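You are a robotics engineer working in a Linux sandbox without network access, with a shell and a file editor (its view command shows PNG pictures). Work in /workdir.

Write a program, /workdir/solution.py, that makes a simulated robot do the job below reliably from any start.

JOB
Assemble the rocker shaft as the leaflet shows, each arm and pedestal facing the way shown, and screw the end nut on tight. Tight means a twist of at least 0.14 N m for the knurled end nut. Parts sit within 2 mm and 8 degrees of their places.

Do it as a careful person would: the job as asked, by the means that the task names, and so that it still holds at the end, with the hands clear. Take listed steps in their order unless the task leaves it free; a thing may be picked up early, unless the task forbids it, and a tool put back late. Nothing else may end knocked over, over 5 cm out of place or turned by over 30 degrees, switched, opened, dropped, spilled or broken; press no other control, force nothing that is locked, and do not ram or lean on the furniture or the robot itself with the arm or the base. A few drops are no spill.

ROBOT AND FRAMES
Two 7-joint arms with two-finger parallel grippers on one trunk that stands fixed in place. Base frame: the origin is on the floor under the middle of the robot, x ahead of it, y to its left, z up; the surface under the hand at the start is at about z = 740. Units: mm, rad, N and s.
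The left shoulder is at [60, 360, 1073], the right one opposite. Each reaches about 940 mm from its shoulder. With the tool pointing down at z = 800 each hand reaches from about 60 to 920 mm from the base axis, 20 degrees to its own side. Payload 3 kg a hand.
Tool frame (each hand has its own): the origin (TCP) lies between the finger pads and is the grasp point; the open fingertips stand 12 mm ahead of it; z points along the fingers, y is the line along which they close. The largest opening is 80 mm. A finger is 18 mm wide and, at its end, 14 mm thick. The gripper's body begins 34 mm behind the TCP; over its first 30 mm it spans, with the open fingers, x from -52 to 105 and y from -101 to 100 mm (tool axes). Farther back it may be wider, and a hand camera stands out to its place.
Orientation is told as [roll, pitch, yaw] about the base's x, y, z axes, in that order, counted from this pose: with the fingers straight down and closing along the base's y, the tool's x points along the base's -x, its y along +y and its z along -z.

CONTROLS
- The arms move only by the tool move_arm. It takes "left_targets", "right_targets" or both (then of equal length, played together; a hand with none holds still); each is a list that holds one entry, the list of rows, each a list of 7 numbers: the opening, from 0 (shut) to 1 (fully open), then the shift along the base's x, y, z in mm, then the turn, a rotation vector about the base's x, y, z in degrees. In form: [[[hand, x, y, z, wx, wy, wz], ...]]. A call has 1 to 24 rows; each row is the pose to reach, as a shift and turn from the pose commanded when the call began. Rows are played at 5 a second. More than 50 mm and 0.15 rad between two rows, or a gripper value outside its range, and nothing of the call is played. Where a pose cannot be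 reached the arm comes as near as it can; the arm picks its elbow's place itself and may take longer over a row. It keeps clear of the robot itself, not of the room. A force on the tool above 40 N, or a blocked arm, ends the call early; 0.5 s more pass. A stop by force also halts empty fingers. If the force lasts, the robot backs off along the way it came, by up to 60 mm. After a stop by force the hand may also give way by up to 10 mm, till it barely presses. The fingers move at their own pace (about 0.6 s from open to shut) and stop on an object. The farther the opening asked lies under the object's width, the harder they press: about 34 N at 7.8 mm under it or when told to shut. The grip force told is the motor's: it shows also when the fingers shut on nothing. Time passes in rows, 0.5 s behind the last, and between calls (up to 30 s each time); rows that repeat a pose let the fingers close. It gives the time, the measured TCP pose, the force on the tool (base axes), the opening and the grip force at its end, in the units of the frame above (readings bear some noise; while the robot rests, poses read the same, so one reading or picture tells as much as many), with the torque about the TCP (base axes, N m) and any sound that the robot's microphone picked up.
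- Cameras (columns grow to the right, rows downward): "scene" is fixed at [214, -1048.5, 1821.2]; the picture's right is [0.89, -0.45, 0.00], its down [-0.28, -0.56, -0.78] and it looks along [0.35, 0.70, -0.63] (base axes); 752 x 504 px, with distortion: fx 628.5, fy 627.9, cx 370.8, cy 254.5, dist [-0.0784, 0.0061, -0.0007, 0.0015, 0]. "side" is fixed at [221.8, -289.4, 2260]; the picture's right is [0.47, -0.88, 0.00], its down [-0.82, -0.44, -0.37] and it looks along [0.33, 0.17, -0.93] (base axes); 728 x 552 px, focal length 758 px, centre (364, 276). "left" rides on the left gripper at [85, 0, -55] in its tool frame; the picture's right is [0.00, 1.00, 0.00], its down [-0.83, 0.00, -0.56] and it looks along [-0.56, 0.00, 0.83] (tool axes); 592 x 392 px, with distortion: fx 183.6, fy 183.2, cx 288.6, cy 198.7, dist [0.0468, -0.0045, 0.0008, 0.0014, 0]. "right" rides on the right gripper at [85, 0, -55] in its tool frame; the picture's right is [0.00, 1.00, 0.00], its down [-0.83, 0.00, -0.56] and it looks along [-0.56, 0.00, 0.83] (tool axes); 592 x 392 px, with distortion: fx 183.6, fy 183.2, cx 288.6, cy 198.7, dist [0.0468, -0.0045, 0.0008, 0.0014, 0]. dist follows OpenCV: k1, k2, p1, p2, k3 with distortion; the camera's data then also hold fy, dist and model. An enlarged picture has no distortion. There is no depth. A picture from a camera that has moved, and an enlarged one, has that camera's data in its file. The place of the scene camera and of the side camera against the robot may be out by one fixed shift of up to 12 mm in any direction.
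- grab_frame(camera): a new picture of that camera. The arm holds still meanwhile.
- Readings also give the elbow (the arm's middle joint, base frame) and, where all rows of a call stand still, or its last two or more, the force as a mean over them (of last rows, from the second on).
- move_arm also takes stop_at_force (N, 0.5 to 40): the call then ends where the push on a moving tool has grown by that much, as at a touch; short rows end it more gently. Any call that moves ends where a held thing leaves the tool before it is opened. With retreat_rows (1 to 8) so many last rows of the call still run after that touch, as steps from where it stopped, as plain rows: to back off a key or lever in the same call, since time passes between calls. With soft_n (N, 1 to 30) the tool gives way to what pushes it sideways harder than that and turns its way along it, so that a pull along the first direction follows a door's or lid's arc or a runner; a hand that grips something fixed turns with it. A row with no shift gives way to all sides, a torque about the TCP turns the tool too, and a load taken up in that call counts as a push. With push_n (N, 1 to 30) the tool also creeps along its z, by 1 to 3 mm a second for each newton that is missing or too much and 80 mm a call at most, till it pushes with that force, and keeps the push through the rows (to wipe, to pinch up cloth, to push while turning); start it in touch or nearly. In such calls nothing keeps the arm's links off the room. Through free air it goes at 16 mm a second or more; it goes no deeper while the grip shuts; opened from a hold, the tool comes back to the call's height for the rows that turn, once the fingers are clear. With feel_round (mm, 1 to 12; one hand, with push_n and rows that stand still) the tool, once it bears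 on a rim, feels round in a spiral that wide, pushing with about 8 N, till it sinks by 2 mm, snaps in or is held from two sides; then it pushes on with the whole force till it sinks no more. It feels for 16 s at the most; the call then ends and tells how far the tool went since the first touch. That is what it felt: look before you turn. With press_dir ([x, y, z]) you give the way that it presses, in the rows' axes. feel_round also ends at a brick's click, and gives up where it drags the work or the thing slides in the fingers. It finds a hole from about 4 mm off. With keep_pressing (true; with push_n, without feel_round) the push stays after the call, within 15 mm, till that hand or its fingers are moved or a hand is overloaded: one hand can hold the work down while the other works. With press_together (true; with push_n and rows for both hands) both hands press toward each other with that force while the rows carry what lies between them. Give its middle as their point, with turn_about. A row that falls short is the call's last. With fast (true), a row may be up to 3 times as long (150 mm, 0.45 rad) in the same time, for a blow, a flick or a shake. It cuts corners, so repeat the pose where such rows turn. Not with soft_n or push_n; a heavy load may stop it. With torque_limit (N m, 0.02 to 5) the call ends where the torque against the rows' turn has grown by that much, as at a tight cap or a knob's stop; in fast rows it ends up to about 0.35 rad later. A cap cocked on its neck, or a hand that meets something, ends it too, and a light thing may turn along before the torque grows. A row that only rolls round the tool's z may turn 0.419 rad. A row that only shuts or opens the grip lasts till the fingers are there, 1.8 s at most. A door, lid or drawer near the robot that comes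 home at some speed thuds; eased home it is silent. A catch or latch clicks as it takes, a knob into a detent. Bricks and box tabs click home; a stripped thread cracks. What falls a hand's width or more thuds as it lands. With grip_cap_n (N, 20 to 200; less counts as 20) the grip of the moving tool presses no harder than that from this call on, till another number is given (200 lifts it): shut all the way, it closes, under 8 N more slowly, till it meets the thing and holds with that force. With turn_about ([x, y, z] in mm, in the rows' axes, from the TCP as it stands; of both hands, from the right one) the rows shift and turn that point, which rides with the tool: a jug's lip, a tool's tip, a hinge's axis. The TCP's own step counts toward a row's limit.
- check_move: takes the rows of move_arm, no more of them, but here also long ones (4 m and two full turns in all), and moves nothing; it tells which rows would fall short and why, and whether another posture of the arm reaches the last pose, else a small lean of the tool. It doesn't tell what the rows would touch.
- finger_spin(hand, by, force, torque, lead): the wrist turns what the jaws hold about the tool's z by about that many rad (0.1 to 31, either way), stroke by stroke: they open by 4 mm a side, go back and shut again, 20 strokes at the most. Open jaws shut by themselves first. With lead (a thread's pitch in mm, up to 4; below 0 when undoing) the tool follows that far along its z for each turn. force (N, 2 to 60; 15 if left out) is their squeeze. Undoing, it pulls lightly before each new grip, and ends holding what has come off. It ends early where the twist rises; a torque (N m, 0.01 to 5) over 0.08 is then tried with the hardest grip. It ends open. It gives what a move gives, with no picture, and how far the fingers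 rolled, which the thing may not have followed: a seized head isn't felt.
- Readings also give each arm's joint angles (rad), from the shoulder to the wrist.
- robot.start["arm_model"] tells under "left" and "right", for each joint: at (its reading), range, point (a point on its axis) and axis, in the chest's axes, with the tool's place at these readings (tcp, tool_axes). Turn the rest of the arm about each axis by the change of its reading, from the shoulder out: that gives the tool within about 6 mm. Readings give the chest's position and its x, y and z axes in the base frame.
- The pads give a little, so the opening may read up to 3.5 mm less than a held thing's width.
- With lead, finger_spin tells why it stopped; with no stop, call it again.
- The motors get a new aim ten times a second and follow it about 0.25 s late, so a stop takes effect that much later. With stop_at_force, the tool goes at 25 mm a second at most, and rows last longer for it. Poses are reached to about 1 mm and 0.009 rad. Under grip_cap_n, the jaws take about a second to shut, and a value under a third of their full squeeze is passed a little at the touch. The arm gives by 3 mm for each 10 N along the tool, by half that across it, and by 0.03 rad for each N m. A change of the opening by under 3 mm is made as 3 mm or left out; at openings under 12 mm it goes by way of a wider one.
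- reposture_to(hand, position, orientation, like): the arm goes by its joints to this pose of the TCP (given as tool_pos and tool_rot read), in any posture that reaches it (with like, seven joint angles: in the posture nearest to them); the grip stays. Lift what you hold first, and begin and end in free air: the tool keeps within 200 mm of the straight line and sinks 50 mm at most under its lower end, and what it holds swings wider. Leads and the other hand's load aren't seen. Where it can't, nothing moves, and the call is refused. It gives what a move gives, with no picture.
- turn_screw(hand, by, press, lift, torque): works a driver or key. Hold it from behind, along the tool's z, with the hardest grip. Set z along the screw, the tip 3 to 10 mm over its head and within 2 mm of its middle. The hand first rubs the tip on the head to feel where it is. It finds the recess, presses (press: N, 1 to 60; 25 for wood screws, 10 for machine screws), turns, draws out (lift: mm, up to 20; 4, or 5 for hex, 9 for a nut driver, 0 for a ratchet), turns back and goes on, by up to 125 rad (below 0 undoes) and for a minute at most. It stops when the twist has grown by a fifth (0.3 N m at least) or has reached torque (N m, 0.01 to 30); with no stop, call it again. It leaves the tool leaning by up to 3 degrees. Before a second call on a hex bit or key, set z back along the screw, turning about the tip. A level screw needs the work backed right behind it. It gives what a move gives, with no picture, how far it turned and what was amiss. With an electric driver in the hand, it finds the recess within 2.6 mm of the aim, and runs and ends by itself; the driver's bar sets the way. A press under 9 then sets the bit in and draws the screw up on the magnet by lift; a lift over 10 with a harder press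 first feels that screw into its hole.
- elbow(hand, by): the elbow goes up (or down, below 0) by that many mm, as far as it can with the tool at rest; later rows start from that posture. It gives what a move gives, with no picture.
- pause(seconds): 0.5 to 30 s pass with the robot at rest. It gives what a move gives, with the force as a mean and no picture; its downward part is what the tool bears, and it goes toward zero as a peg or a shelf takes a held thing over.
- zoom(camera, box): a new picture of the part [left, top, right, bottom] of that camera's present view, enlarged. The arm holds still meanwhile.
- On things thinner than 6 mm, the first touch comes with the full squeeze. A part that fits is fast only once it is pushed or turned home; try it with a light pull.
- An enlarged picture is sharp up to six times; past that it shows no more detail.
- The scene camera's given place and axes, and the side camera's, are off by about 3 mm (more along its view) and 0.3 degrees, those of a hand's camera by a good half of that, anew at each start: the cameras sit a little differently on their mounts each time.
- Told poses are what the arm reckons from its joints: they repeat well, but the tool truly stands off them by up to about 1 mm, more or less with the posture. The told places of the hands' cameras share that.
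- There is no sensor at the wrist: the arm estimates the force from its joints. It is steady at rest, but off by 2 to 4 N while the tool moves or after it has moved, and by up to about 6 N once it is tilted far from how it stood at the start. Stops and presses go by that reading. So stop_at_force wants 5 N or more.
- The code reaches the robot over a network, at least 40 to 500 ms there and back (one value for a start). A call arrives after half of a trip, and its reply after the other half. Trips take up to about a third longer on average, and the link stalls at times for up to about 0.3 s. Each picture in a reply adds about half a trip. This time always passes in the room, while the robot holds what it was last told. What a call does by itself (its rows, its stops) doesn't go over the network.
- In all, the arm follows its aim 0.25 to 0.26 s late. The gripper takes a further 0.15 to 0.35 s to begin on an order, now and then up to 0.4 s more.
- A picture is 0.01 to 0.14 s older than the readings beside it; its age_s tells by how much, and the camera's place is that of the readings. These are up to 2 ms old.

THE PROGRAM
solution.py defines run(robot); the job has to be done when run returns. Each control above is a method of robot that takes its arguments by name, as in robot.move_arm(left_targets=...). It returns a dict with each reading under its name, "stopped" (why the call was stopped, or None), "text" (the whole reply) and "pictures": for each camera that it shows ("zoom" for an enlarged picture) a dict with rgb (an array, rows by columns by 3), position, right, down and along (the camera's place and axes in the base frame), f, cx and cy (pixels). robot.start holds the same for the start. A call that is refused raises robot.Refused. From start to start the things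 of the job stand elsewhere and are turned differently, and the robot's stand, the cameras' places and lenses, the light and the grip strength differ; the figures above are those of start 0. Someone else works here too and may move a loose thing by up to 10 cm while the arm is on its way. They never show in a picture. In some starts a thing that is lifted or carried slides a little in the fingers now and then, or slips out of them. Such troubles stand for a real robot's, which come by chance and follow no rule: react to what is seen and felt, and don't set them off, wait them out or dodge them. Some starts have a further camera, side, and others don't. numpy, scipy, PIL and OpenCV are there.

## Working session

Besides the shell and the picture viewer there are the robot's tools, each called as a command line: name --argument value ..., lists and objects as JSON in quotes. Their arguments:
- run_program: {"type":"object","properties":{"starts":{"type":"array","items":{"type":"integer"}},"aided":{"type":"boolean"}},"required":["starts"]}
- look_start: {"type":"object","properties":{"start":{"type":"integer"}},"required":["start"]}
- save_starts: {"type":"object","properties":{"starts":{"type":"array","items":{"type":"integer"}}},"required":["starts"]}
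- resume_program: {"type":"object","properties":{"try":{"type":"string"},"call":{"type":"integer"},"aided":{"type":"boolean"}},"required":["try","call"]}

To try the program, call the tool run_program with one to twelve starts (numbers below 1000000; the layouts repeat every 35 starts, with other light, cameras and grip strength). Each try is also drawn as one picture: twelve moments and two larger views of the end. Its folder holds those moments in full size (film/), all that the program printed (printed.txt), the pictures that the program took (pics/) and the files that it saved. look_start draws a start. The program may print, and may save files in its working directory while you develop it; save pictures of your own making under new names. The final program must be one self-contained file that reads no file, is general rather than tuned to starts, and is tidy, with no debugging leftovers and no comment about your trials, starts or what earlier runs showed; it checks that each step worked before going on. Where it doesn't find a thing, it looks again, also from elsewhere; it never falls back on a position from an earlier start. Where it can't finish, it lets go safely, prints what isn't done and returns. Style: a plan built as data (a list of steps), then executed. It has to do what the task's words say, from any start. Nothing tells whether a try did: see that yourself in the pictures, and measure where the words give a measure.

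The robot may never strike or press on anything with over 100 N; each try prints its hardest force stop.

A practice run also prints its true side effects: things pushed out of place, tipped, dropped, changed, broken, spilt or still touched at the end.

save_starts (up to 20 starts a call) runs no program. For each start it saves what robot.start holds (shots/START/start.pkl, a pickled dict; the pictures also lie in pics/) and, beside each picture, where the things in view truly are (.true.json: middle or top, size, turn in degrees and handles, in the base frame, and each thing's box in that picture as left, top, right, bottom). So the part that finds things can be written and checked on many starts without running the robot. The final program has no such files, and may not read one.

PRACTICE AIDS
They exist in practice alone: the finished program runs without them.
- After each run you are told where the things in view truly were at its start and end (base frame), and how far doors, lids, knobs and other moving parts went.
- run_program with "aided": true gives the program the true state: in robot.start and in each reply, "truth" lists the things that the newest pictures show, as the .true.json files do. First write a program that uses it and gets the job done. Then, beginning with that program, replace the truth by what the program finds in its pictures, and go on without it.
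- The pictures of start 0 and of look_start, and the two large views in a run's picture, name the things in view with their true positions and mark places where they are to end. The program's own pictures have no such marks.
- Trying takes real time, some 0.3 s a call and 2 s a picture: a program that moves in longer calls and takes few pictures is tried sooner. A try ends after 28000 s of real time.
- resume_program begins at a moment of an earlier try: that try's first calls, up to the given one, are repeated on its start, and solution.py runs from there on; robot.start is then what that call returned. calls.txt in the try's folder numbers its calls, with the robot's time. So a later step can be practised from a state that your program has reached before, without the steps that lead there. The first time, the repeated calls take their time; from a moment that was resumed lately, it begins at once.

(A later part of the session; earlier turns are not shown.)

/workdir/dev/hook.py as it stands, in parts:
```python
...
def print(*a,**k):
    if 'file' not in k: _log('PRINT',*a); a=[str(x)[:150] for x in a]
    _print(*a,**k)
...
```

run_program --starts '[105,106,107,108,109,110,111,112,113,114,115,116]' --aided true

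```text
start 105: the program ran to its end; ended at 173 s after 122 calls; force stops 0; side effects: none; picture: runs/017_start105/film.png
truly, at the start (base frame, mm): shaft washer middle [834.0, -264.0, 756.0], turned -80.0 degrees; red rocker arm middle [630.0, 185.0, 749.0], turned 54.0 degrees; shaft pedestal middle [648.0, 74.0, 751.0], turned -56.0 degrees; blue rocker arm middle [583.0, 309.0, 749.0], turned 149.0 degrees; shaft washer middle [814.0, -203.0, 756.0], turned -69.0 degrees; spacer spring middle [710.0, 53.0, 752.0], turned 49.0 degrees; shaft washer middle [777.0, -282.0, 756.0], turned -72.0 degrees; blue rocker arm middle [821.0, 79.0, 749.0], turned 70.0 degrees; shaft pedestal middle [613.0, -93.0, 751.0], turned -67.0 degrees; red rocker arm middle [536.0, 35.0, 749.0], turned -141.0 degrees; shaft washer middle [757.0, -222.0, 756.0], turned -78.0 degrees; knurled end nut middle [914.0, -177.0, 749.0], turned 140.0 degrees
truly, at the end (base frame, mm): shaft washer middle [834.0, -264.0, 756.0], turned -80.0 degrees; red rocker arm middle [630.0, 185.0, 749.0], turned 54.0 degrees; shaft pedestal middle [648.0, 74.0, 751.0], turned -56.0 degrees; blue rocker arm middle [583.0, 309.0, 749.0], turned 149.0 degrees; shaft washer middle [814.0, -203.0, 756.0], turned -69.0 degrees; spacer spring middle [710.0, 53.0, 752.0], turned 49.0 degrees; shaft washer middle [777.0, -282.0, 756.0], turned -72.0 degrees; blue rocker arm middle [475.0, -82.0, 749.0], turned 10.0 degrees; shaft pedestal middle [613.0, -93.0, 751.0], turned -67.0 degrees; red rocker arm middle [536.0, 35.0, 749.0], turned -141.0 degrees; shaft washer middle [757.0, -222.0, 756.0], turned -78.0 degrees; knurled end nut middle [914.0, -177.0, 749.0], turned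 140.0 degrees
make_room - the right hand has no clear route
make_room - the right hand has no clear route
make_room - the right hand has no clear route
make_room - the right hand has no clear route
make_room - the right hand has no clear route
make_room - the right hand has no clear route
Not done: make_room, thread washer, thread red arm, thread pedestal, thread blue arm, thread washer, thread spring, thread washer, thread blue arm, thread pedes
real 197 s

start 106: the program ran to its end; ended at 719 s after 379 calls; force stops 0; side effects: none; picture: runs/017_start106/film.png
truly, at the start (base frame, mm): shaft washer middle [833.0, -273.0, 756.0], turned -84.0 degrees; red rocker arm middle [693.0, 200.0, 749.0], turned 133.0 degrees; shaft pedestal middle [795.0, 135.0, 751.0], turned -155.0 degrees; blue rocker arm middle [642.0, 19.0, 749.0], turned -163.0 degrees; shaft washer middle [817.0, -211.0, 756.0], turned -73.0 degrees; spacer spring middle [785.0, 56.0, 752.0], turned -129.0 degrees; shaft washer middle [775.0, -288.0, 756.0], turned -76.0 degrees; blue rocker arm middle [532.0, 19.0, 749.0], turned 71.0 degrees; shaft pedestal middle [653.0, -144.0, 751.0], turned 27.0 degrees; red rocker arm middle [777.0, 258.0, 749.0], turned -108.0 degrees; shaft washer middle [759.0, -226.0, 756.0], turned -82.0 degrees; knurled end nut middle [566.0, -118.0, 749.0], turned 8.0 degrees
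truly, at the end (base frame, mm): shaft washer middle [770.0, -80.0, 836.0], turned -82.0 degrees; red rocker arm middle [768.0, -74.0, 914.0], turned -93.0 degrees; shaft pedestal middle [778.0, -79.0, 894.0], turned -90.0 degrees; blue rocker arm middle [769.0, -73.0, 826.0], turned -101.0 degrees; shaft washer middle [770.0, -79.0, 924.0], turned -13.0 degrees; spacer spring middle [770.0, -79.0, 850.0], turned -82.0 degrees; shaft washer middle [770.0, -80.0, 775.0], turned -78.0 degrees; blue rocker arm middle [767.0, -74.0, 874.0], turned -85.0 degrees; shaft pedestal middle [778.0, -80.0, 806.0], turned -91.0 degrees; red rocker arm middle [766.0, -74.0, 786.0], turned -78.0 degrees; shaft washer middle [770.0, -80.0, 863.0], turned -80.0 degrees; knurled end nut middle [770.0, -80.0, 936.0], turned 10.0 degrees
thread washer - the washer slipped from the fingers
nut at 927.0652717629645
Done: the rocker shaft is assembled and its nut is tight.
real 725 s

start 107: the program ran to its end; ended at 317 s after 162 calls; force stops 0; side effects: none; picture: runs/017_start107/film.png
truly, at the start (base frame, mm): shaft washer middle [774.0, -249.0, 756.0], turned -88.0 degrees; red rocker arm middle [808.0, 193.0, 749.0], turned -64.0 degrees; shaft pedestal middle [856.0, -127.0, 751.0], turned 67.0 degrees; blue rocker arm middle [673.0, 217.0, 749.0], turned -149.0 degrees; shaft washer middle [764.0, -185.0, 756.0], turned -77.0 degrees; spacer spring middle [727.0, -357.0, 752.0], turned -164.0 degrees; shaft washer middle [715.0, -259.0, 756.0], turned -80.0 degrees; blue rocker arm middle [563.0, 57.0, 749.0], turned 9.0 degrees; shaft pedestal middle [472.0, 23.0, 751.0], turned -46.0 degrees; red rocker arm middle [769.0, 340.0, 749.0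], turned 130.0 degrees; shaft washer middle [705.0, -195.0, 756.0], turned -86.0 degrees; knurled end nut middle [581.0, -105.0, 749.0], turned -22.0 degrees; washer rack middle [740.0, -222.0, 749.0], turned -80.0 degrees
truly, at the end (base frame, mm): shaft washer middle [774.0, -249.0, 756.0], turned -88.0 degrees; red rocker arm middle [808.0, 193.0, 749.0], turned -64.0 degrees; shaft pedestal middle [897.0, -44.0, 751.0], turned 47.0 degrees; blue rocker arm middle [673.0, 217.0, 749.0], turned -149.0 degrees; shaft washer middle [764.0, -185.0, 756.0], turned -77.0 degrees; spacer spring middle [727.0, -357.0, 752.0], turned -164.0 degrees; shaft washer middle [715.0, -259.0, 756.0], turned -80.0 degrees; blue rocker arm middle [563.0, 57.0, 749.0], turned 9.0 degrees; shaft pedestal middle [472.0, 23.0, 751.0], turned -46.0 degrees; red rocker arm middle [769.0, 340.0, 749.0], turned 130.0 degrees; shaft washer middle [705.0, -195.0, 756.0], turned -86.0 degrees; knurled end nut middle [581.0, -105.0, 749.0], turned -22.0 degrees
make_room - the right arm did not get there: stopped in row 3 (right hand): the arm was blocked; the commanded pose is now the measured one
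make_room - the right arm did not get there: stopped in row 3 (right hand): the arm was blocked (forearm on something outside); the commanded pose is now the meas
make_room - the right arm did not get there: stopped in row 3 (right hand): the arm was blocked (forearm on something outside); the commanded pose is now the meas
make_room - the right arm did not get there: stopped in row 2 (right hand): the arm was blocked; the commanded pose is now the measured one
make_room - the right arm did not get there: stopped in row 3 (right hand): the arm was blocked; the commanded pose is now the measured one
make_room - the hand met something on its way to the pedestal
Not done: make_room, thread washer, thread red arm, thread pedestal, thread blue arm, thread washer, thread spring, thread washer, thread blue arm, thread pedes
real 269 s

start 108: the program ran to its end; ended at 93 s after 94 calls; force stops 0; side effects: none; picture: runs/017_start108/film.png
truly, at the start (base frame, mm): shaft washer middle [828.0, -236.0, 756.0], turned -71.0 degrees; red rocker arm middle [638.0, -108.0, 749.0], turned 72.0 degrees; shaft pedestal middle [696.0, 223.0, 751.0], turned -8.0 degrees; blue rocker arm middle [474.0, 108.0, 749.0], turned 36.0 degrees; shaft washer middle [798.0, -180.0, 756.0], turned -60.0 degrees; spacer spring middle [852.0, -80.0, 752.0], turned -175.0 degrees; shaft washer middle [774.0, -264.0, 756.0], turned -63.0 degrees; blue rocker arm middle [790.0, 192.0, 749.0], turned 154.0 degrees; shaft pedestal middle [669.0, 126.0, 751.0], turned 129.0 degrees; red rocker arm middle [576.0, 97.0, 749.0], turned 154.0 degrees; shaft washer middle [745.0, -207.0, 756.0], turned -69.0 degrees; knurled end nut middle [583.0, -1.0, 749.0], turned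 177.0 degrees
truly, at the end (base frame, mm): shaft washer middle [828.0, -236.0, 756.0], turned -71.0 degrees; red rocker arm middle [638.0, -108.0, 749.0], turned 72.0 degrees; shaft pedestal middle [696.0, 223.0, 751.0], turned -8.0 degrees; blue rocker arm middle [474.0, 108.0, 749.0], turned 36.0 degrees; shaft washer middle [798.0, -180.0, 756.0], turned -60.0 degrees; spacer spring middle [852.0, -80.0, 752.0], turned -175.0 degrees; shaft washer middle [774.0, -264.0, 756.0], turned -63.0 degrees; blue rocker arm middle [790.0, 192.0, 749.0], turned 154.0 degrees; shaft pedestal middle [669.0, 126.0, 751.0], turned 129.0 degrees; red rocker arm middle [576.0, 97.0, 749.0], turned 154.0 degrees; shaft washer middle [745.0, -207.0, 756.0], turned -69.0 degrees; knurled end nut middle [583.0, -1.0, 749.0], turned 177.0 degrees
make_room - the right hand has no clear route
make_room - the right hand has no clear route
make_room - the right hand has no clear route
make_room - the right hand has no clear route
make_room - the right hand has no clear route
make_room - the right hand has no clear route
Not done: make_room, thread washer, thread red arm, thread pedestal, thread blue arm, thread washer, thread spring, thread washer, thread blue arm, thread pedes
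real 107 s

start 109: the program ran to its end; ended at 847 s after 444 calls; force stops 0; side effects: none; picture: runs/017_start109/film.png
truly, at the start (base frame, mm): shaft washer middle [799.0, -199.0, 756.0], turned -103.0 degrees; red rocker arm middle [446.0, 77.0, 749.0], turned -89.0 degrees; shaft pedestal middle [751.0, 182.0, 751.0], turned 76.0 degrees; blue rocker arm middle [640.0, 357.0, 749.0], turned -6.0 degrees; shaft washer middle [805.0, -135.0, 756.0], turned -92.0 degrees; spacer spring middle [501.0, -250.0, 752.0], turned 109.0 degrees; shaft washer middle [740.0, -194.0, 756.0], turned -95.0 degrees; blue rocker arm middle [832.0, -43.0, 749.0], turned 33.0 degrees; shaft pedestal middle [548.0, -100.0, 751.0], turned 85.0 degrees; red rocker arm middle [669.0, 162.0, 749.0], turned -119.0 degrees; shaft washer middle [745.0, -130.0, 756.0], turned -101.0 degrees; knurled end nut middle [670.0, -100.0, 749.0], turned 173.0 degrees; washer rack middle [772.0, -164.0, 749.0], turned -95.0 degrees
truly, at the end (base frame, mm): shaft washer middle [670.0, 20.0, 775.0], turned -101.0 degrees; red rocker arm middle [668.0, 26.0, 914.0], turned -91.0 degrees; shaft pedestal middle [678.0, 20.0, 894.0], turned -91.0 degrees; blue rocker arm middle [668.0, 26.0, 826.0], turned -90.0 degrees; shaft washer middle [670.0, 21.0, 924.0], turned -93.0 degrees; spacer spring middle [670.0, 21.0, 850.0], turned 124.0 degrees; shaft washer middle [670.0, 21.0, 863.0], turned -100.0 degrees; blue rocker arm middle [668.0, 27.0, 874.0], turned -91.0 degrees; shaft pedestal middle [678.0, 20.0, 806.0], turned -89.0 degrees; red rocker arm middle [668.0, 26.0, 786.0], turned -89.0 degrees; shaft washer middle [670.0, 20.0, 836.0], turned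 147.0 degrees; knurled end nut middle [670.0, 20.0, 936.0], turned -120.0 degrees
thread washer - the washer slipped from the fingers
thread red arm - the red arm slipped from the fingers
nut at 926.6443164461293
Done: the rocker shaft is assembled and its nut is tight.
real 805 s

start 110: the program ran to its end; ended at 195 s after 99 calls; force stops 5, the hardest at 79 N; side effects: none; picture: runs/017_start110/film.png
truly, at the start (base frame, mm): shaft washer middle [746.0, -169.0, 756.0], turned -102.0 degrees; red rocker arm middle [565.0, 308.0, 749.0], turned 120.0 degrees; shaft pedestal middle [832.0, 104.0, 751.0], turned -109.0 degrees; blue rocker arm middle [522.0, 454.0, 749.0], turned -100.0 degrees; shaft washer middle [751.0, -105.0, 756.0], turned -91.0 degrees; spacer spring middle [627.0, -132.0, 752.0], turned -4.0 degrees; shaft washer middle [687.0, -164.0, 756.0], turned -94.0 degrees; blue rocker arm middle [699.0, 215.0, 749.0], turned -86.0 degrees; shaft pedestal middle [752.0, 102.0, 751.0], turned -25.0 degrees; red rocker arm middle [476.0, 103.0, 749.0], turned 135.0 degrees; shaft washer middle [691.0, -101.0, 756.0], turned -100.0 degrees; knurled end nut middle [715.0, -251.0, 749.0], turned -168.0 degrees
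truly, at the end (base frame, mm): shaft washer middle [746.0, -169.0, 756.0], turned -102.0 degrees; red rocker arm middle [565.0, 308.0, 749.0], turned 120.0 degrees; shaft pedestal middle [832.0, 104.0, 751.0], turned -109.0 degrees; blue rocker arm middle [522.0, 454.0, 749.0], turned -100.0 degrees; shaft washer middle [751.0, -105.0, 756.0], turned -91.0 degrees; spacer spring middle [627.0, -132.0, 752.0], turned -4.0 degrees; shaft washer middle [687.0, -164.0, 756.0], turned -94.0 degrees; blue rocker arm middle [494.0, -3.0, 749.0], turned 4.0 degrees; shaft pedestal middle [752.0, 102.0, 751.0], turned -25.0 degrees; red rocker arm middle [476.0, 103.0, 749.0], turned 135.0 degrees; shaft washer middle [691.0, -101.0, 756.0], turned -100.0 degrees; knurled end nut middle [715.0, -251.0, 749.0], turned -168.0 degrees
make_room - the left arm did not get there: it fell short
make_room - the left arm did not get there: stopped in row 6 (left hand): the force on the tool passed its limit at 65 N (the readings are from after the stop); t
make_room - the left arm did not get there: stopped in row 6 (left hand): the force on the tool passed its limit at 65 N (the readings are from after the stop); t
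make_room - the left arm did not get there: stopped in row 6 (left hand): the force on the tool passed its limit at 70 N (the readings are from after the stop); t
make_room - the left arm did not get there: stopped in row 6 (left hand): the force on the tool passed its limit at 79 N (the readings are from after the stop); t
make_room - the left arm did not get there: stopped in row 6 (left hand): the force on the tool passed its limit at 69 N (the readings are from after the stop); t
Not done: make_room, thread washer, thread red arm, thread pedestal, thread blue arm, thread washer, thread spring, thread washer, thread blue arm, thread pedes
real 212 s

start 111: the program ran to its end; ended at 945 s after 456 calls; force stops 0; side effects: none; picture: runs/017_start111/film.png
truly, at the start (base frame, mm): shaft washer middle [721.0, -180.0, 756.0], turned -70.0 degrees; red rocker arm middle [712.0, 204.0, 749.0], turned -49.0 degrees; shaft pedestal middle [824.0, 216.0, 751.0], turned 91.0 degrees; blue rocker arm middle [567.0, 0.0, 749.0], turned 64.0 degrees; shaft washer middle [692.0, -123.0, 756.0], turned -59.0 degrees; spacer spring middle [756.0, 125.0, 752.0], turned 155.0 degrees; shaft washer middle [668.0, -208.0, 756.0], turned -62.0 degrees; blue rocker arm middle [571.0, 317.0, 749.0], turned 113.0 degrees; shaft pedestal middle [750.0, 320.0, 751.0], turned -104.0 degrees; red rocker arm middle [597.0, 105.0, 749.0], turned -3.0 degrees; shaft washer middle [638.0, -151.0, 756.0], turned -68.0 degrees; knurled end nut middle [824.0, -24.0, 749.0], turned 165.0 degrees
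truly, at the end (base frame, mm): shaft washer middle [720.0, 20.0, 775.0], turned -70.0 degrees; red rocker arm middle [718.0, 27.0, 786.0], turned -87.0 degrees; shaft pedestal middle [728.0, 20.0, 894.0], turned -91.0 degrees; blue rocker arm middle [718.0, 26.0, 826.0], turned -90.0 degrees; shaft washer middle [720.0, 20.0, 836.0], turned -59.0 degrees; spacer spring middle [720.0, 21.0, 850.0], turned 30.0 degrees; shaft washer middle [720.0, 20.0, 863.0], turned -62.0 degrees; blue rocker arm middle [718.0, 26.0, 874.0], turned -90.0 degrees; shaft pedestal middle [728.0, 21.0, 806.0], turned -88.0 degrees; red rocker arm middle [717.0, 26.0, 914.0], turned -87.0 degrees; shaft washer middle [720.0, 20.0, 924.0], turned -68.0 degrees; knurled end nut middle [720.0, 20.0, 936.0], turned 94.0 degrees
make_room - the jaws did not shut on the end nut
make_room - the jaws did not shut on the end nut
nut at 928.5116736873854
Done: the rocker shaft is assembled and its nut is tight.
real 838 s

start 112: the program ran to its end; ended at 779 s after 350 calls; force stops 0; side effects: none; picture: runs/017_start112/film.png
truly, at the start (base frame, mm): shaft washer middle [759.0, -201.0, 756.0], turned -69.0 degrees; red rocker arm middle [653.0, 335.0, 749.0], turned 75.0 degrees; shaft pedestal middle [580.0, -21.0, 751.0], turned 145.0 degrees; blue rocker arm middle [607.0, 158.0, 749.0], turned -73.0 degrees; shaft washer middle [727.0, -145.0, 756.0], turned -58.0 degrees; spacer spring middle [439.0, -106.0, 752.0], turned -122.0 degrees; shaft washer middle [706.0, -231.0, 756.0], turned -61.0 degrees; blue rocker arm middle [431.0, 134.0, 749.0], turned 69.0 degrees; shaft pedestal middle [541.0, 149.0, 751.0], turned 92.0 degrees; red rocker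 arm middle [700.0, 222.0, 749.0], turned -27.0 degrees; shaft washer middle [675.0, -175.0, 756.0], turned -67.0 degrees; knurled end nut middle [696.0, 135.0, 749.0], turned 43.0 degrees; washer rack middle [717.0, -188.0, 749.0], turned -61.0 degrees
truly, at the end (base frame, mm): shaft washer middle [670.0, 20.0, 836.0], turned -69.0 degrees; red rocker arm middle [668.0, 26.0, 914.0], turned -91.0 degrees; shaft pedestal middle [678.0, 20.0, 894.0], turned -92.0 degrees; blue rocker arm middle [668.0, 26.0, 826.0], turned -88.0 degrees; shaft washer middle [670.0, 21.0, 863.0], turned -52.0 degrees; spacer spring middle [669.0, 20.0, 850.0], turned -126.0 degrees; shaft washer middle [670.0, 20.0, 775.0], turned -91.0 degrees; blue rocker arm middle [668.0, 27.0, 874.0], turned -90.0 degrees; shaft pedestal middle [678.0, 21.0, 806.0], turned -88.0 degrees; red rocker arm middle [668.0, 27.0, 786.0], turned -90.0 degrees; shaft washer middle [670.0, 20.0, 924.0], turned -66.0 degrees; knurled end nut middle [670.0, 20.0, 936.0], turned 103.0 degrees
nut at 926.8235745150357
Done: the rocker shaft is assembled and its nut is tight.
real 719 s

start 113: the program ran to its end; ended at 1593 s after 1370 calls; force stops 0; side effects: none; picture: runs/017_start113/film.png
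truly, at the start (base frame, mm): shaft washer middle [747.0, -112.0, 756.0], turned -97.0 degrees; red rocker arm middle [486.0, 137.0, 749.0], turned -111.0 degrees; shaft pedestal middle [632.0, 405.0, 751.0], turned 111.0 degrees; blue rocker arm middle [581.0, 269.0, 749.0], turned -148.0 degrees; shaft washer middle [745.0, -48.0, 756.0], turned -86.0 degrees; spacer spring middle [602.0, -72.0, 752.0], turned 115.0 degrees; shaft washer middle [687.0, -114.0, 756.0], turned -89.0 degrees; blue rocker arm middle [856.0, 89.0, 749.0], turned -170.0 degrees; shaft pedestal middle [572.0, 39.0, 751.0], turned -87.0 degrees; red rocker arm middle [707.0, 298.0, 749.0], turned -169.0 degrees; shaft washer middle [685.0, -50.0, 756.0], turned -95.0 degrees; knurled end nut middle [507.0, -37.0, 749.0], turned -18.0 degrees; washer rack middle [716.0, -81.0, 749.0], turned -89.0 degrees
truly, at the end (base frame, mm): shaft washer middle [670.0, 120.0, 863.0], turned -115.0 degrees; red rocker arm middle [668.0, 126.0, 786.0], turned -90.0 degrees; shaft pedestal middle [632.0, 405.0, 751.0], turned 111.0 degrees; blue rocker arm middle [672.0, 126.0, 918.0], turned -123.0 degrees; shaft washer middle [745.0, -48.0, 756.0], turned -86.0 degrees; spacer spring middle [670.0, 121.0, 850.0], turned 9.0 degrees; shaft washer middle [670.0, 120.0, 836.0], turned -88.0 degrees; blue rocker arm middle [667.0, 126.0, 826.0], turned -81.0 degrees; shaft pedestal middle [678.0, 121.0, 806.0], turned -88.0 degrees; red rocker arm middle [427.0, -124.0, 749.0], turned 134.0 degrees; shaft washer middle [670.0, 120.0, 775.0], turned 85.0 degrees; knurled end nut middle [507.0, -37.0, 749.0], turned -18.0 degrees
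truly, parts that move: brown parts box lid flap turns from 90 (shut) to 0 (open) degrees: 0 at the start, 0 to 0 on the way, 0 at the end
thread red arm - the red arm does not go on the shaft
thread red arm - the red arm does not go on the shaft
thread spring - the spring slipped from the fingers
solution.py:1681: UserWarning: Gimbal lock detected. Setting third angle to zero since it is not possible to uniquely determine all angles.
  if after: after(r,s,*a,**k)
thread spring - the spring did not reach the table
thread spring - the spring slipped from the fingers
thread blue arm - the blue arm slipped from the fingers
thread blue arm - no blue arm is to be seen
thread blue arm - no blue arm is to be seen
thread blue arm - no blue arm is to be seen
thread blue arm - no blue arm is to be seen
thread blue arm - no blue arm is to be seen
Not done: thread blue arm, thread pedestal, thread red arm, thread washer, screw_on end nut, withdraw
real 1345 s

start 114: the program ran to its end; ended at 870 s after 441 calls; force stops 0; side effects: none; picture: runs/017_start114/film.png
truly, at the start (base frame, mm): shaft washer middle [642.0, -324.0, 756.0], turned -123.0 degrees; red rocker arm middle [515.0, 165.0, 749.0], turned -140.0 degrees; shaft pedestal middle [459.0, -126.0, 751.0], turned -145.0 degrees; blue rocker arm middle [595.0, 263.0, 749.0], turned -73.0 degrees; shaft washer middle [669.0, -266.0, 756.0], turned -112.0 degrees; spacer spring middle [788.0, -89.0, 752.0], turned 179.0 degrees; shaft washer middle [587.0, -298.0, 756.0], turned -115.0 degrees; blue rocker arm middle [700.0, 110.0, 749.0], turned -56.0 degrees; shaft pedestal middle [863.0, -75.0, 751.0], turned -95.0 degrees; red rocker arm middle [570.0, -11.0, 749.0], turned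 84.0 degrees; shaft washer middle [615.0, -240.0, 756.0], turned -121.0 degrees; knurled end nut middle [823.0, -337.0, 749.0], turned 145.0 degrees
truly, at the end (base frame, mm): shaft washer middle [670.0, -80.0, 836.0], turned -125.0 degrees; red rocker arm middle [668.0, -74.0, 786.0], turned -89.0 degrees; shaft pedestal middle [678.0, -80.0, 806.0], turned -90.0 degrees; blue rocker arm middle [668.0, -74.0, 826.0], turned -95.0 degrees; shaft washer middle [670.0, -80.0, 775.0], turned -113.0 degrees; spacer spring middle [670.0, -80.0, 850.0], turned 179.0 degrees; shaft washer middle [670.0, -80.0, 924.0], turned -56.0 degrees; blue rocker arm middle [668.0, -74.0, 874.0], turned -91.0 degrees; shaft pedestal middle [678.0, -80.0, 894.0], turned -90.0 degrees; red rocker arm middle [668.0, -74.0, 914.0], turned -92.0 degrees; shaft washer middle [670.0, -80.0, 863.0], turned -132.0 degrees; knurled end nut middle [670.0, -80.0, 936.0], turned 150.0 degrees
thread red arm - the red arm does not go on the shaft
nut at 927.6870009709097
Done: the rocker shaft is assembled and its nut is tight.
real 838 s

start 115: the program ran to its end; ended at 447 s after 255 calls; force stops 0; side effects: none; picture: runs/017_start115/film.png
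truly, at the start (base frame, mm): shaft washer middle [787.0, -208.0, 756.0], turned -91.0 degrees; red rocker arm middle [590.0, 259.0, 749.0], turned -119.0 degrees; shaft pedestal middle [690.0, 125.0, 751.0], turned 134.0 degrees; blue rocker arm middle [620.0, -22.0, 749.0], turned 95.0 degrees; shaft washer middle [779.0, -144.0, 756.0], turned -80.0 degrees; spacer spring middle [595.0, -253.0, 752.0], turned 81.0 degrees; shaft washer middle [728.0, -215.0, 756.0], turned -83.0 degrees; blue rocker arm middle [708.0, 242.0, 749.0], turned 124.0 degrees; shaft pedestal middle [871.0, -77.0, 751.0], turned 2.0 degrees; red rocker arm middle [502.0, -53.0, 749.0], turned -143.0 degrees; shaft washer middle [720.0, -152.0, 756.0], turned -89.0 degrees; knurled end nut middle [848.0, -200.0, 749.0], turned 98.0 degrees; washer rack middle [753.0, -180.0, 749.0], turned -83.0 degrees
truly, at the end (base frame, mm): shaft washer middle [787.0, -208.0, 756.0], turned -91.0 degrees; red rocker arm middle [590.0, 259.0, 749.0], turned -119.0 degrees; shaft pedestal middle [728.0, -30.0, 806.0], turned -91.0 degrees; blue rocker arm middle [620.0, -22.0, 749.0], turned 95.0 degrees; shaft washer middle [720.0, -30.0, 775.0], turned 100.0 degrees; spacer spring middle [720.0, -31.0, 850.0], turned 78.0 degrees; shaft washer middle [720.0, -30.0, 836.0], turned -83.0 degrees; blue rocker arm middle [718.0, -24.0, 826.0], turned -90.0 degrees; shaft pedestal middle [574.0, -146.0, 751.0], turned 149.0 degrees; red rocker arm middle [719.0, -24.0, 786.0], turned -98.0 degrees; shaft washer middle [720.0, -152.0, 756.0], turned -89.0 degrees; knurled end nut middle [520.0, 59.0, 749.0], turned -111.0 degrees; washer rack middle [753.0, -180.0, 749.0], turned -83.0 degrees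; leaflet middle [943.0, 237.0, 873.0], turned -89.0 degrees
thread spring - the right arm did not get there: it fell short
thread spring - the right hand has no clear route
thread spring - the right hand has no clear route
thread spring - the right hand has no clear route
thread spring - the right hand has no clear route
thread spring - the right hand has no clear route
withdraw - the right hand has no clear route
withdraw - the right hand has no clear route
withdraw - the right hand has no clear route
withdraw - the right hand has no clear route
withdraw - the right hand has no clear route
withdraw - the right hand has no clear route
Not done: thread spring, thread washer, thread blue arm, thread pedestal, thread red arm, thread washer, screw_on end nut, withdraw
real 439 s

start 116: the program ran to its end; ended at 819 s after 375 calls; force stops 0; side effects: none; picture: runs/017_start116/film.png
truly, at the start (base frame, mm): shaft washer middle [777.0, -127.0, 756.0], turned -88.0 degrees; red rocker arm middle [599.0, 396.0, 749.0], turned 179.0 degrees; shaft pedestal middle [441.0, 246.0, 751.0], turned -32.0 degrees; blue rocker arm middle [730.0, 371.0, 749.0], turned 134.0 degrees; shaft washer middle [766.0, -64.0, 756.0], turned -77.0 degrees; spacer spring middle [835.0, 1.0, 752.0], turned -137.0 degrees; shaft washer middle [718.0, -137.0, 756.0], turned -80.0 degrees; blue rocker arm middle [682.0, 256.0, 749.0], turned -100.0 degrees; shaft pedestal middle [598.0, -62.0, 751.0], turned -5.0 degrees; red rocker arm middle [566.0, 221.0, 749.0], turned 95.0 degrees; shaft washer middle [707.0, -74.0, 756.0], turned -86.0 degrees; knurled end nut middle [535.0, -19.0, 749.0], turned -11.0 degrees; washer rack middle [742.0, -101.0,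 749.0], turned -80.0 degrees
truly, at the end (base frame, mm): shaft washer middle [670.0, 70.0, 775.0], turned -77.0 degrees; red rocker arm middle [668.0, 77.0, 786.0], turned -89.0 degrees; shaft pedestal middle [678.0, 70.0, 894.0], turned -90.0 degrees; blue rocker arm middle [668.0, 76.0, 874.0], turned -87.0 degrees; shaft washer middle [670.0, 70.0, 863.0], turned -67.0 degrees; spacer spring middle [670.0, 70.0, 850.0], turned 110.0 degrees; shaft washer middle [670.0, 70.0, 924.0], turned -80.0 degrees; blue rocker arm middle [668.0, 77.0, 826.0], turned -92.0 degrees; shaft pedestal middle [678.0, 70.0, 806.0], turned -93.0 degrees; red rocker arm middle [668.0, 76.0, 914.0], turned -90.0 degrees; shaft washer middle [670.0, 70.0, 836.0], turned -119.0 degrees; knurled end nut middle [670.0, 70.0, 936.0], turned -11.0 degrees
nut at 929.1943035389234
Done: the rocker shaft is assembled and its nut is tight.
real 743 s
```

```bash
cd /workdir; c(){ cut -c1-${2:-230} runs/017_start$1/log.txt | sed 's/stopped in row//; s/; the commanded pose.*one//'; }; echo 105; c 105 | sed -n '3,14p'; echo 108; c 108 | sed -n '3,12p'; echo 107; c 107 | sed -n '3,30p' | grep -v saw; echo 110; c 110 | sed -n '3,22p'| grep -v saw; echo 115; c 115 | grep -B6 -A4 "fell short"
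```

```text
105
  20 c30    reposture_to []
  25 c33    reposture_to []
  34 c37    reposture_to []
  40 c40    reposture_to []
  41 c42 stand (770.5,-79.0,740.0|-1,0,0) cards ['(1027.3,164.2,740.0|0,29,0)', '(946.2,-341.3,740.0|2,21,0)'] 12
  47 c44    reposture_to []
  54 c47    reposture_to []
  56 c52   saw v005_top blue arm(820.5,84.9,740.0|161,0,-0)err(-0.6,-0.7,0|1)
  56 c52 TAKE blue arm left (819.7,85.2,758.9|71,0,-7) open 42.0 cost 6.9 to (479.8,-79.2,758.9|11,0,0)
  67 c57   width 25.5
  78 c61   let go (479.8,-79.2,757.2|11,0,0) (480.0,-80.0,738.3|101,0,-0) F [0.0, -0.2, 0.0]
  93 c67    reposture_to []
108
  18 c30    reposture_to []
  29 c36    reposture_to []
  36 c39    reposture_to []
  36 c41 stand (770.4,-29.7,740.0|-0,0,0) cards ['(913.8,221.0,740.0|2,29,-0)', '(946.5,-292.7,740.0|0,21,0)'] 12
  41 c47   saw v005_top spring(851.3,-80.6,739.7|-0,-0,-0)err(-0.7,-0.6,-0|0)
  41 c47 TAKE spring right (850.2,-86.0,763.2|-120,42,-13) open 39.0 cost 18.7 to (465.2,1.8,763.2|-0,42,0)
  41 c47 PRINT make_room - the right hand has no clear route
  41 c47 RECOVER ['(400.5,519.5,1100.3|-0,0,-0)', '(769.6,-127.5,939.8|30,0,0)']
  46 c49 stand (770.4,-29.7,740.0|-0,0,0) cards ['(913.8,221.0,740.0|2,29,-0)', '(946.5,-292.7,740.0|0,21,0)'] 12
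  48 c55   saw v006_top spring(851.6,-80.3,739.7|-0,-0,-0)err(-0.4,-0.3,-0|0)
107
  18 c30    reposture_to []
  22 c33    reposture_to []
  29 c37    reposture_to []
  36 c40    reposture_to []
  37 c42 stand (719.0,-30.4,740.0|-0,-0,-0) cards ['(866.4,232.6,740.0|-3,29,0)', '(896.5,-294.1,740.0|0,21,0)'] 12
  46 c45    reposture_to []
  48 c50 look_over [ 862. -130.  740.]
  70 c64 SLIDE pedestal right (904.4,-105.2,786.2|-162,33,15) [-48. -83.   0.] cost 22.5 clear -3
  91 c69    reposture_to []
  96 c71    stop: move_arm  3 (right hand): the arm was blocked; the commanded pose is now the measured ('r', [904.2, -105.2, 828.5], [-0.2, -0.5, -0.1])
  96 c71 PRINT make_room - the right arm did not get there:  3 (right hand): the arm was blocked
  96 c71 RECOVER ['(399.4,519.4,1099.9|0,-0,0)', '(904.2,-105.2,828.5|-162,33,15)']
 105 c73 stand (719.0,-30.4,740.0|-0,-0,-0) cards ['(866.4,232.6,740.0|-3,29,0)', '(896.5,-294.1,740.0|0,21,0)'] 12
 109 c79 SLIDE pedestal right (885.2,-91.4,784.2|18,-30,-12) [-42. -73.   0.] cost 28.3 clear -5
 130 c84    reposture_to ['stops so far: 1']
 136 c86    stop: move_arm  3 (right hand): the arm was blocked (forearm on something outside); the com ('r', [877.3, -94.7, 836.5], [1.4, -1.2, -1.9])
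 136 c86 PRINT make_room - the right arm did not get there:  3 (right hand): the arm was blocked (forearm on something outside)
 136 c86 RECOVER ['(399.4,519.4,1099.9|0,-0,0)', '(877.3,-94.7,836.5|18,-31,-12)']
 144 c88 stand (719.0,-30.4,740.0|-0,-0,-0) cards ['(866.4,232.6,740.0|-3,29,0)', '(896.5,-294.1,740.0|0,21,0)'] 12
 149 c94 SLIDE pedestal right (881.1,-89.5,777.0|9,-30,-3) [-30. -52.   0.] cost 30.9 clear -4
 157 c96    stop: move_arm  3 (right hand): the arm was blocked (forearm on something outside); the com ('r', [875.2, -94.1, 830.6], [1.1, -0.4, 1.1])
 157 c96 PRINT make_room - the right arm did not get there:  3 (right hand): the arm was blocked (forearm on something outside)
 157 c96 RECOVER ['(399.4,519.4,1099.9|0,-0,0)', '(875.2,-94.1,830.6|9,-31,-3)']
110
  17 c30    reposture_to []
  22 c33    reposture_to []
  28 c37    reposture_to []
  35 c40    reposture_to []
  36 c42 look_over [780.   9. 740.]
  39 c50 stand (670.2,69.5,740.0|-0,-0,0) cards ['(796.0,392.7,740.0|-6,29,-0)', '(848.5,-196.1,740.0|0,21,0)'] 12
  46 c52    reposture_to []
  54 c55    reposture_to []
  56 c60 TAKE blue arm left (702.0,208.2,756.0|-77,0,0) open 42.0 cost 6.8 to (500.0,0.0,756.0|13,0,0)
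  66 c65   width 25.4
  74 c68   let go (500.1,-0.3,755.9|14,-0,-0) (500.2,-0.4,739.9|95,0,-0) F [0.3, -0.9, 4.4]
  98 c75    reposture_to []
 100 c76 PRINT make_room - the left arm did not get there: it fell short
 100 c76 RECOVER ['(741.5,52.1,867.5|171,-13,23)', '(399.8,-519.9,1100.3|-0,-0,-0)']
 107 c78 stand (670.2,69.5,740.0|-0,-0,0) cards ['(796.0,392.7,740.0|-6,29,-0)', '(848.5,-196.1,740.0|0,21,0)'] 12
 116 c79    stop: move_arm  6 (left hand): the force on the tool passed its limit at 65 N (the readings ('l', [740.1, 51.2, 868.2], [-0.3, 1.0, 4.7])
 116 c79 PRINT make_room - the left arm did not get there:  6 (left hand): the force on the tool passed its limit at 65 N (the readings are from after the stop)
 116 c79 RECOVER ['(740.1,51.2,868.2|171,-12,24)', '(399.8,-519.9,1100.3|-0,-0,-0)']
115
 388 c218   seat v023_stand washer 0 [1.  1.  0.5 0.3 0.2 0.1 0.1 0. ]
 394 c224   saw v024_top spring(595.3,-253.5,739.7|0,0,-0)err(0.3,-0.5,-0|-0)
 394 c224 TAKE spring right (596.7,-253.5,759.6|0,10,0) open 39.0 cost 6.1 to (722.5,-29.6,927.9|0,10,-0)
 406 c229   width 22.0
 413 c233   load v025_load [-0.2  0.1  0.6] [ 0.1 -8.   0.2] share 0.89
 418 c235   let go (722.6,-30.0,929.4|0,18,0) (721.3,-29.9,908.9|-0,-0,0) F [-3.0, -2.6, 1.0]
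 421 c237 PRINT thread spring - the right arm did not get there: it fell short
 421 c237 RECOVER ['(400.0,520.0,1100.4|0,-0,-0)', '(722.8,-29.9,954.5|0,18,0)']
 424 c239 PRINT thread spring - the right hand has no clear route
 424 c239 RECOVER ['(400.0,520.0,1100.4|0,-0,-0)', '(720.4,-31.1,967.2|0,18,0)']
 427 c241 PRINT thread spring - the right hand has no clear route
```

```bash
cd /workdir; for s in 106 109 111 112 113 114 115 116; do echo $s; grep -A6 "TAKE .* arm" runs/017_start$s/log.txt | grep -E "TAKE .* arm|load|let go|stop" | grep -A3 -E "TAKE.*to \((6[5-9]|7[0-9])" | awk '/TAKE/{printf "\n%s %s %s %s to %s",$4,$6,$7,$11,$13} /load/{$1=$2=$3=$4="";printf " |%s",$0} /let go/{printf " | %s",$6}' | tr -s ' '; echo; done
```

```text
106

red left (776.9,255.0,757.2|-89,-18,-0) 10.5 to (769.7,-77.2,929.2|-72,-18,0) | [-0.9 0.1 -0.4] [ 0.5 -0.4 0.9] share 0.94 | (770.6,-79.6,912.2|0,0,-0)
blue right (636.8,16.1,756.0|17,0,0) 6.5 to (770.4,-79.3,931.0|90,0,-0) | [ 0.5 -0.1 -1.6] [ 0.1 -0.6 -0.3] share 0.87 | (770.2,-78.9,914.8|1,0,-0)
blue right (532.2,27.6,756.4|80,10,0) 9.1 to (770.6,-80.5,931.4|-81,10,0) | [ 0.5 -0.2 -0.2] [ 0.5 -0.6 0.4] share 0.86 | (769.9,-79.1,915.0|3,-0,0)
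red left (689.4,201.3,757.9|-46,30,0) 11.6 to (770.4,-75.8,932.9|90,30,-0) | [ 0.4 0.1 -1. ] [-0.1 0.1 -0.3] share 0.85 | (770.5,-79.1,915.4|0,-0,0)
109

red left (668.0,154.7,756.0|-118,0,0) 6.8 to (671.2,19.9,931.0|-91,-0,0)
red left (688.7,128.3,756.3|-129,-9,0) 7.8 to (671.2,21.0,931.3|-91,-9,0) | [ 0.1 0.1 -0.1] [-0.2 -1. 0.6] share 0.91 | (670.4,19.6,914.3|-1,0,0)
blue left (671.3,278.0,756.0|-1,0,0) 7.3 to (671.2,19.9,931.0|-91,-0,0) | [-0.5 0. -1. ] [ 0.1 -1.1 1. ] share 0.91 | (670.4,19.6,914.8|-0,-0,-0)
blue right (540.9,138.2,756.0|-49,0,0) 8.6 to (671.2,19.9,931.0|98,0,-0) | [ 0.7 -0. -0.6] [ 0.1 -0.7 0.5] share 0.86 | (670.8,20.4,914.7|-1,0,0)
red right (449.1,70.9,756.0|91,0,0) 7.8 to (671.2,19.9,931.0|89,0,-0) | [ 0.1 -0.1 -0.6] [ 0.1 -1.2 0.2] share 0.86 | (671.0,20.1,914.7|-0,-0,-0)
111

red left (717.2,199.7,756.0|-48,0,0) 6.5 to (719.7,18.9,931.0|-90,-0,0) | [ 0.4 -0. -0.5] [-0.2 -1. 1.1] share 0.90 | (720.1,18.6,915.5|-0,-0,-0)
blue left (567.6,4.6,756.0|65,0,0) 7.9 to (719.7,18.9,931.0|-90,-0,0) | [ 0. -0. -0.5] [ 0.1 -1.2 0.7] share 0.90 | (719.6,18.8,914.9|0,-0,-0)
blue left (567.7,318.6,757.4|-67,20,0) 9.8 to (719.7,21.3,932.4|90,20,-0) | [ 1. 0. -1.] [ 0.4 -0.6 0.3] share 0.86 | (720.3,18.7,914.7|-0,-0,-1)
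red left (603.7,105.7,756.0|-3,0,0) 7.5 to (719.7,18.9,931.0|-90,0,0) | [-0.1 -0. -0.6] [ 0.1 -1. 0.3] share 0.88 | (719.6,18.2,916.4|-0,-0,-0)
112

red left (705.9,221.6,756.0|-27,0,0) 6.5 to (670.5,19.9,931.0|-90,-0,0) | [-0.4 0.1 -0.5] [ 0.1 -0.8 0.5] share 0.90 | (670.3,20.0,914.2|0,0,0)
blue left (610.9,153.5,756.0|-72,0,0) 7.7 to (670.5,19.9,931.0|-90,-0,0) | [ 0.4 0.1 -0.2] [ 0.1 -0.9 0.9] share 0.91 | (670.3,19.9,915.3|0,0,0)
blue right (431.9,141.0,756.0|-119,0,0) 9.4 to (670.5,19.9,931.0|81,-0,-0) | [ 0.7 -0.1 -0.4] [-0. -0.5 -0.1] share 0.87 | (670.6,20.1,915.0|-0,-0,0)
red left (652.2,341.8,756.0|75,0,0) 7.7 to (670.5,19.9,931.0|-90,-0,0) | [-0.4 0. -0.2] [ 0.1 -1.4 0.6] share 0.90 | (670.3,20.2,914.4|0,-0,0)
113

red left (700.1,294.8,756.0|-168,0,0) 6.8 to (671.3,120.0,931.0|-90,-0,0) | [ 0.9 0. -0.9] [ 0.1 -1.2 1.2] share 0.90 | [ 0.1 0. -0.4] [ 0.4 0.9 -0.1] share 0.91
red left (420.5,-120.9,756.0|-77,0,0) 7.9 to (671.3,120.0,931.0|-90,-0,0) | [ 0.2 0. -1.1] [ 0.2 -0.9 0.8] share 0.91 | [-0.2 0.1 -0.6] [ 0.3 3.3 -0.7] share 0.90
red right (485.8,130.0,756.0|70,0,0) 7.3 to (671.3,120.0,931.0|90,0,-0) | [ 0.5 -0.2 -0.1] [ 0.3 -0.7 0. ] share 0.87 | [-0.1 -0. -0.2] [-0.2 1.5 0.3] share 0.88
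blue right (792.9,39.9,757.2|12,-18,0) 9.5 to (671.3,117.8,932.2|90,-18,-0) | [ 0.3 -0.1 0. ] [ 0.3 -1.1 -0.4] share 0.91 | (670.7,119.8,915.5|0,-0,0)
blue left (576.7,264.7,756.3|-147,-9,0) 8.5 to (671.3,121.1,931.3|-90,-9,0)
114

red right (512.4,161.0,756.0|40,0,0) 7.7 to (671.5,-79.6,931.0|90,-0,-0) | [ 1.1 -0.1 -0.4] [ 0.1 -0.7 0.2] share 0.88 | [ 0.3 -0. -0.4] [-0.1 1.3 0.1] share 0.87
red right (500.4,101.5,756.0|100,0,0) 6.9 to (671.5,-79.6,931.0|90,-0,-0) | [ 0.8 -0.1 -0.9] [ 0. -0.9 0.1] share 0.88 | (670.4,-79.6,914.3|-0,0,-0)
blue left (599.5,257.5,756.0|-72,0,0) 8.3 to (671.5,-79.6,931.0|-90,0,0) | [ 1.6 0. -0.9] [ 0.2 -0.6 1.4] share 0.90 | [ 0.2 0. -0.1] [ 0.2 0.4 -0.1] share 0.88
blue left (705.8,105.2,756.0|-37,0,0) 8.6 to (671.5,-79.6,931.0|-72,0,0) | [ 0.1 0. -0.8] [ 0.1 -0.6 1.1] share 0.87 | (670.3,-79.9,914.1|-0,0,0)
red right (568.5,-1.4,757.4|85,20,0) 9.1 to (671.4,-82.0,932.4|-90,20,0) | [ 0.7 -0.1 -0.2] [ 0.2 -2. -0.2] share 0.86 | [ 0.5 -0. -0.5] [ 0.2 -1.2 0.4] share 0.86
115

red right (499.4,-56.9,756.4|38,10,0) 7.9 to (721.1,-28.4,931.4|90,10,0) | [ 1.1 -0.2 -0.8] [ 0.4 -0.4 -0. ] share 0.85 | (721.2,-30.5,914.5|0,-0,0)
blue left (703.0,246.7,756.0|-73,0,0) 9.7 to (721.1,-29.6,931.0|72,0,-0) | [ 1. -0.1 -0.3] [ 0. -0.7 2.7] share 0.84 | [ 0.2 -0.1 -0.3] [-0.1 1. 0.5] share 0.83
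116

red left (525.1,465.3,757.4|0,20,0) 9.1 to (670.3,72.8,932.4|90,20,-0) | [ 1.3 0. -0.8] [ 0.2 -0.8 0.7] share 0.83 | (670.0,69.7,915.1|-0,-0,0)
blue left (682.3,250.5,756.0|-99,0,0) 7.0 to (670.3,70.4,931.0|-90,0,0) | [ 0.1 -0. -0.7] [ 0.1 -0.6 0.9] share 0.90 | (670.0,70.7,915.5|-0,0,0)
blue left (723.7,374.5,756.0|-64,0,0) 8.9 to (670.3,70.4,931.0|72,-0,-0) | [ 0.3 -0.1 -1.2] [ 0.1 -0.7 0.1] share 0.86 | (669.9,70.0,914.9|-0,0,-0)
red left (563.4,224.6,757.4|-85,20,0) 9.1 to (670.3,72.8,932.4|90,20,-0) | [ 0.4 0.1 -0.7] [ 0.3 -1. 0.3] share 0.81 | (670.3,70.1,914.1|-0,-0,-0)
```

```bash
cd /workdir; sed -n '72,82p' runs/017_start110/calls.txt | cut -c1-200; sed -n '235,243p' runs/017_start115/calls.txt | cut -c1-200; ls runs/017_start110/film runs/017_start110/pics | head -30; python3 -c "
from PIL import Image
im=Image.open('runs/017_start110/film.png'); print(im.size)"
```

```text
72 90.2 s move_arm
73 95.0 s move_arm
74 97.0 s move_arm
75 98.2 s reposture_to
76 100.0 s move_arm
77 101.6 s move_arm
78 107.4 s move_arm
79 115.6 s move_arm
80 117.2 s move_arm
81 122.5 s move_arm
82 130.5 s move_arm
235 418.1 s move_arm
236 419.9 s move_arm
237 421.3 s move_arm
238 423.2 s move_arm
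239 424.3 s move_arm
240 426.3 s move_arm
241 427.4 s move_arm
242 430.0 s move_arm
243 431.4 s move_arm
runs/017_start110/film:
00_0s.png
01_16s.png
02_28s.png
03_45s.png
04_59s.png
05_71s.png
06_90s.png
07_107s.png
08_122s.png
09_145s.png
10_175s.png
11_195s.png

runs/017_start110/pics:
000_left.json
000_left.png
000_right.json
000_right.png
000_scene.json
000_scene.png
000_side.json
000_side.png
003_zoom.json
003_zoom.png
004_zoom.json
004_zoom.png
005_zoom.json
005_zoom.png
006_zoom.json
(1280, 1000)
```

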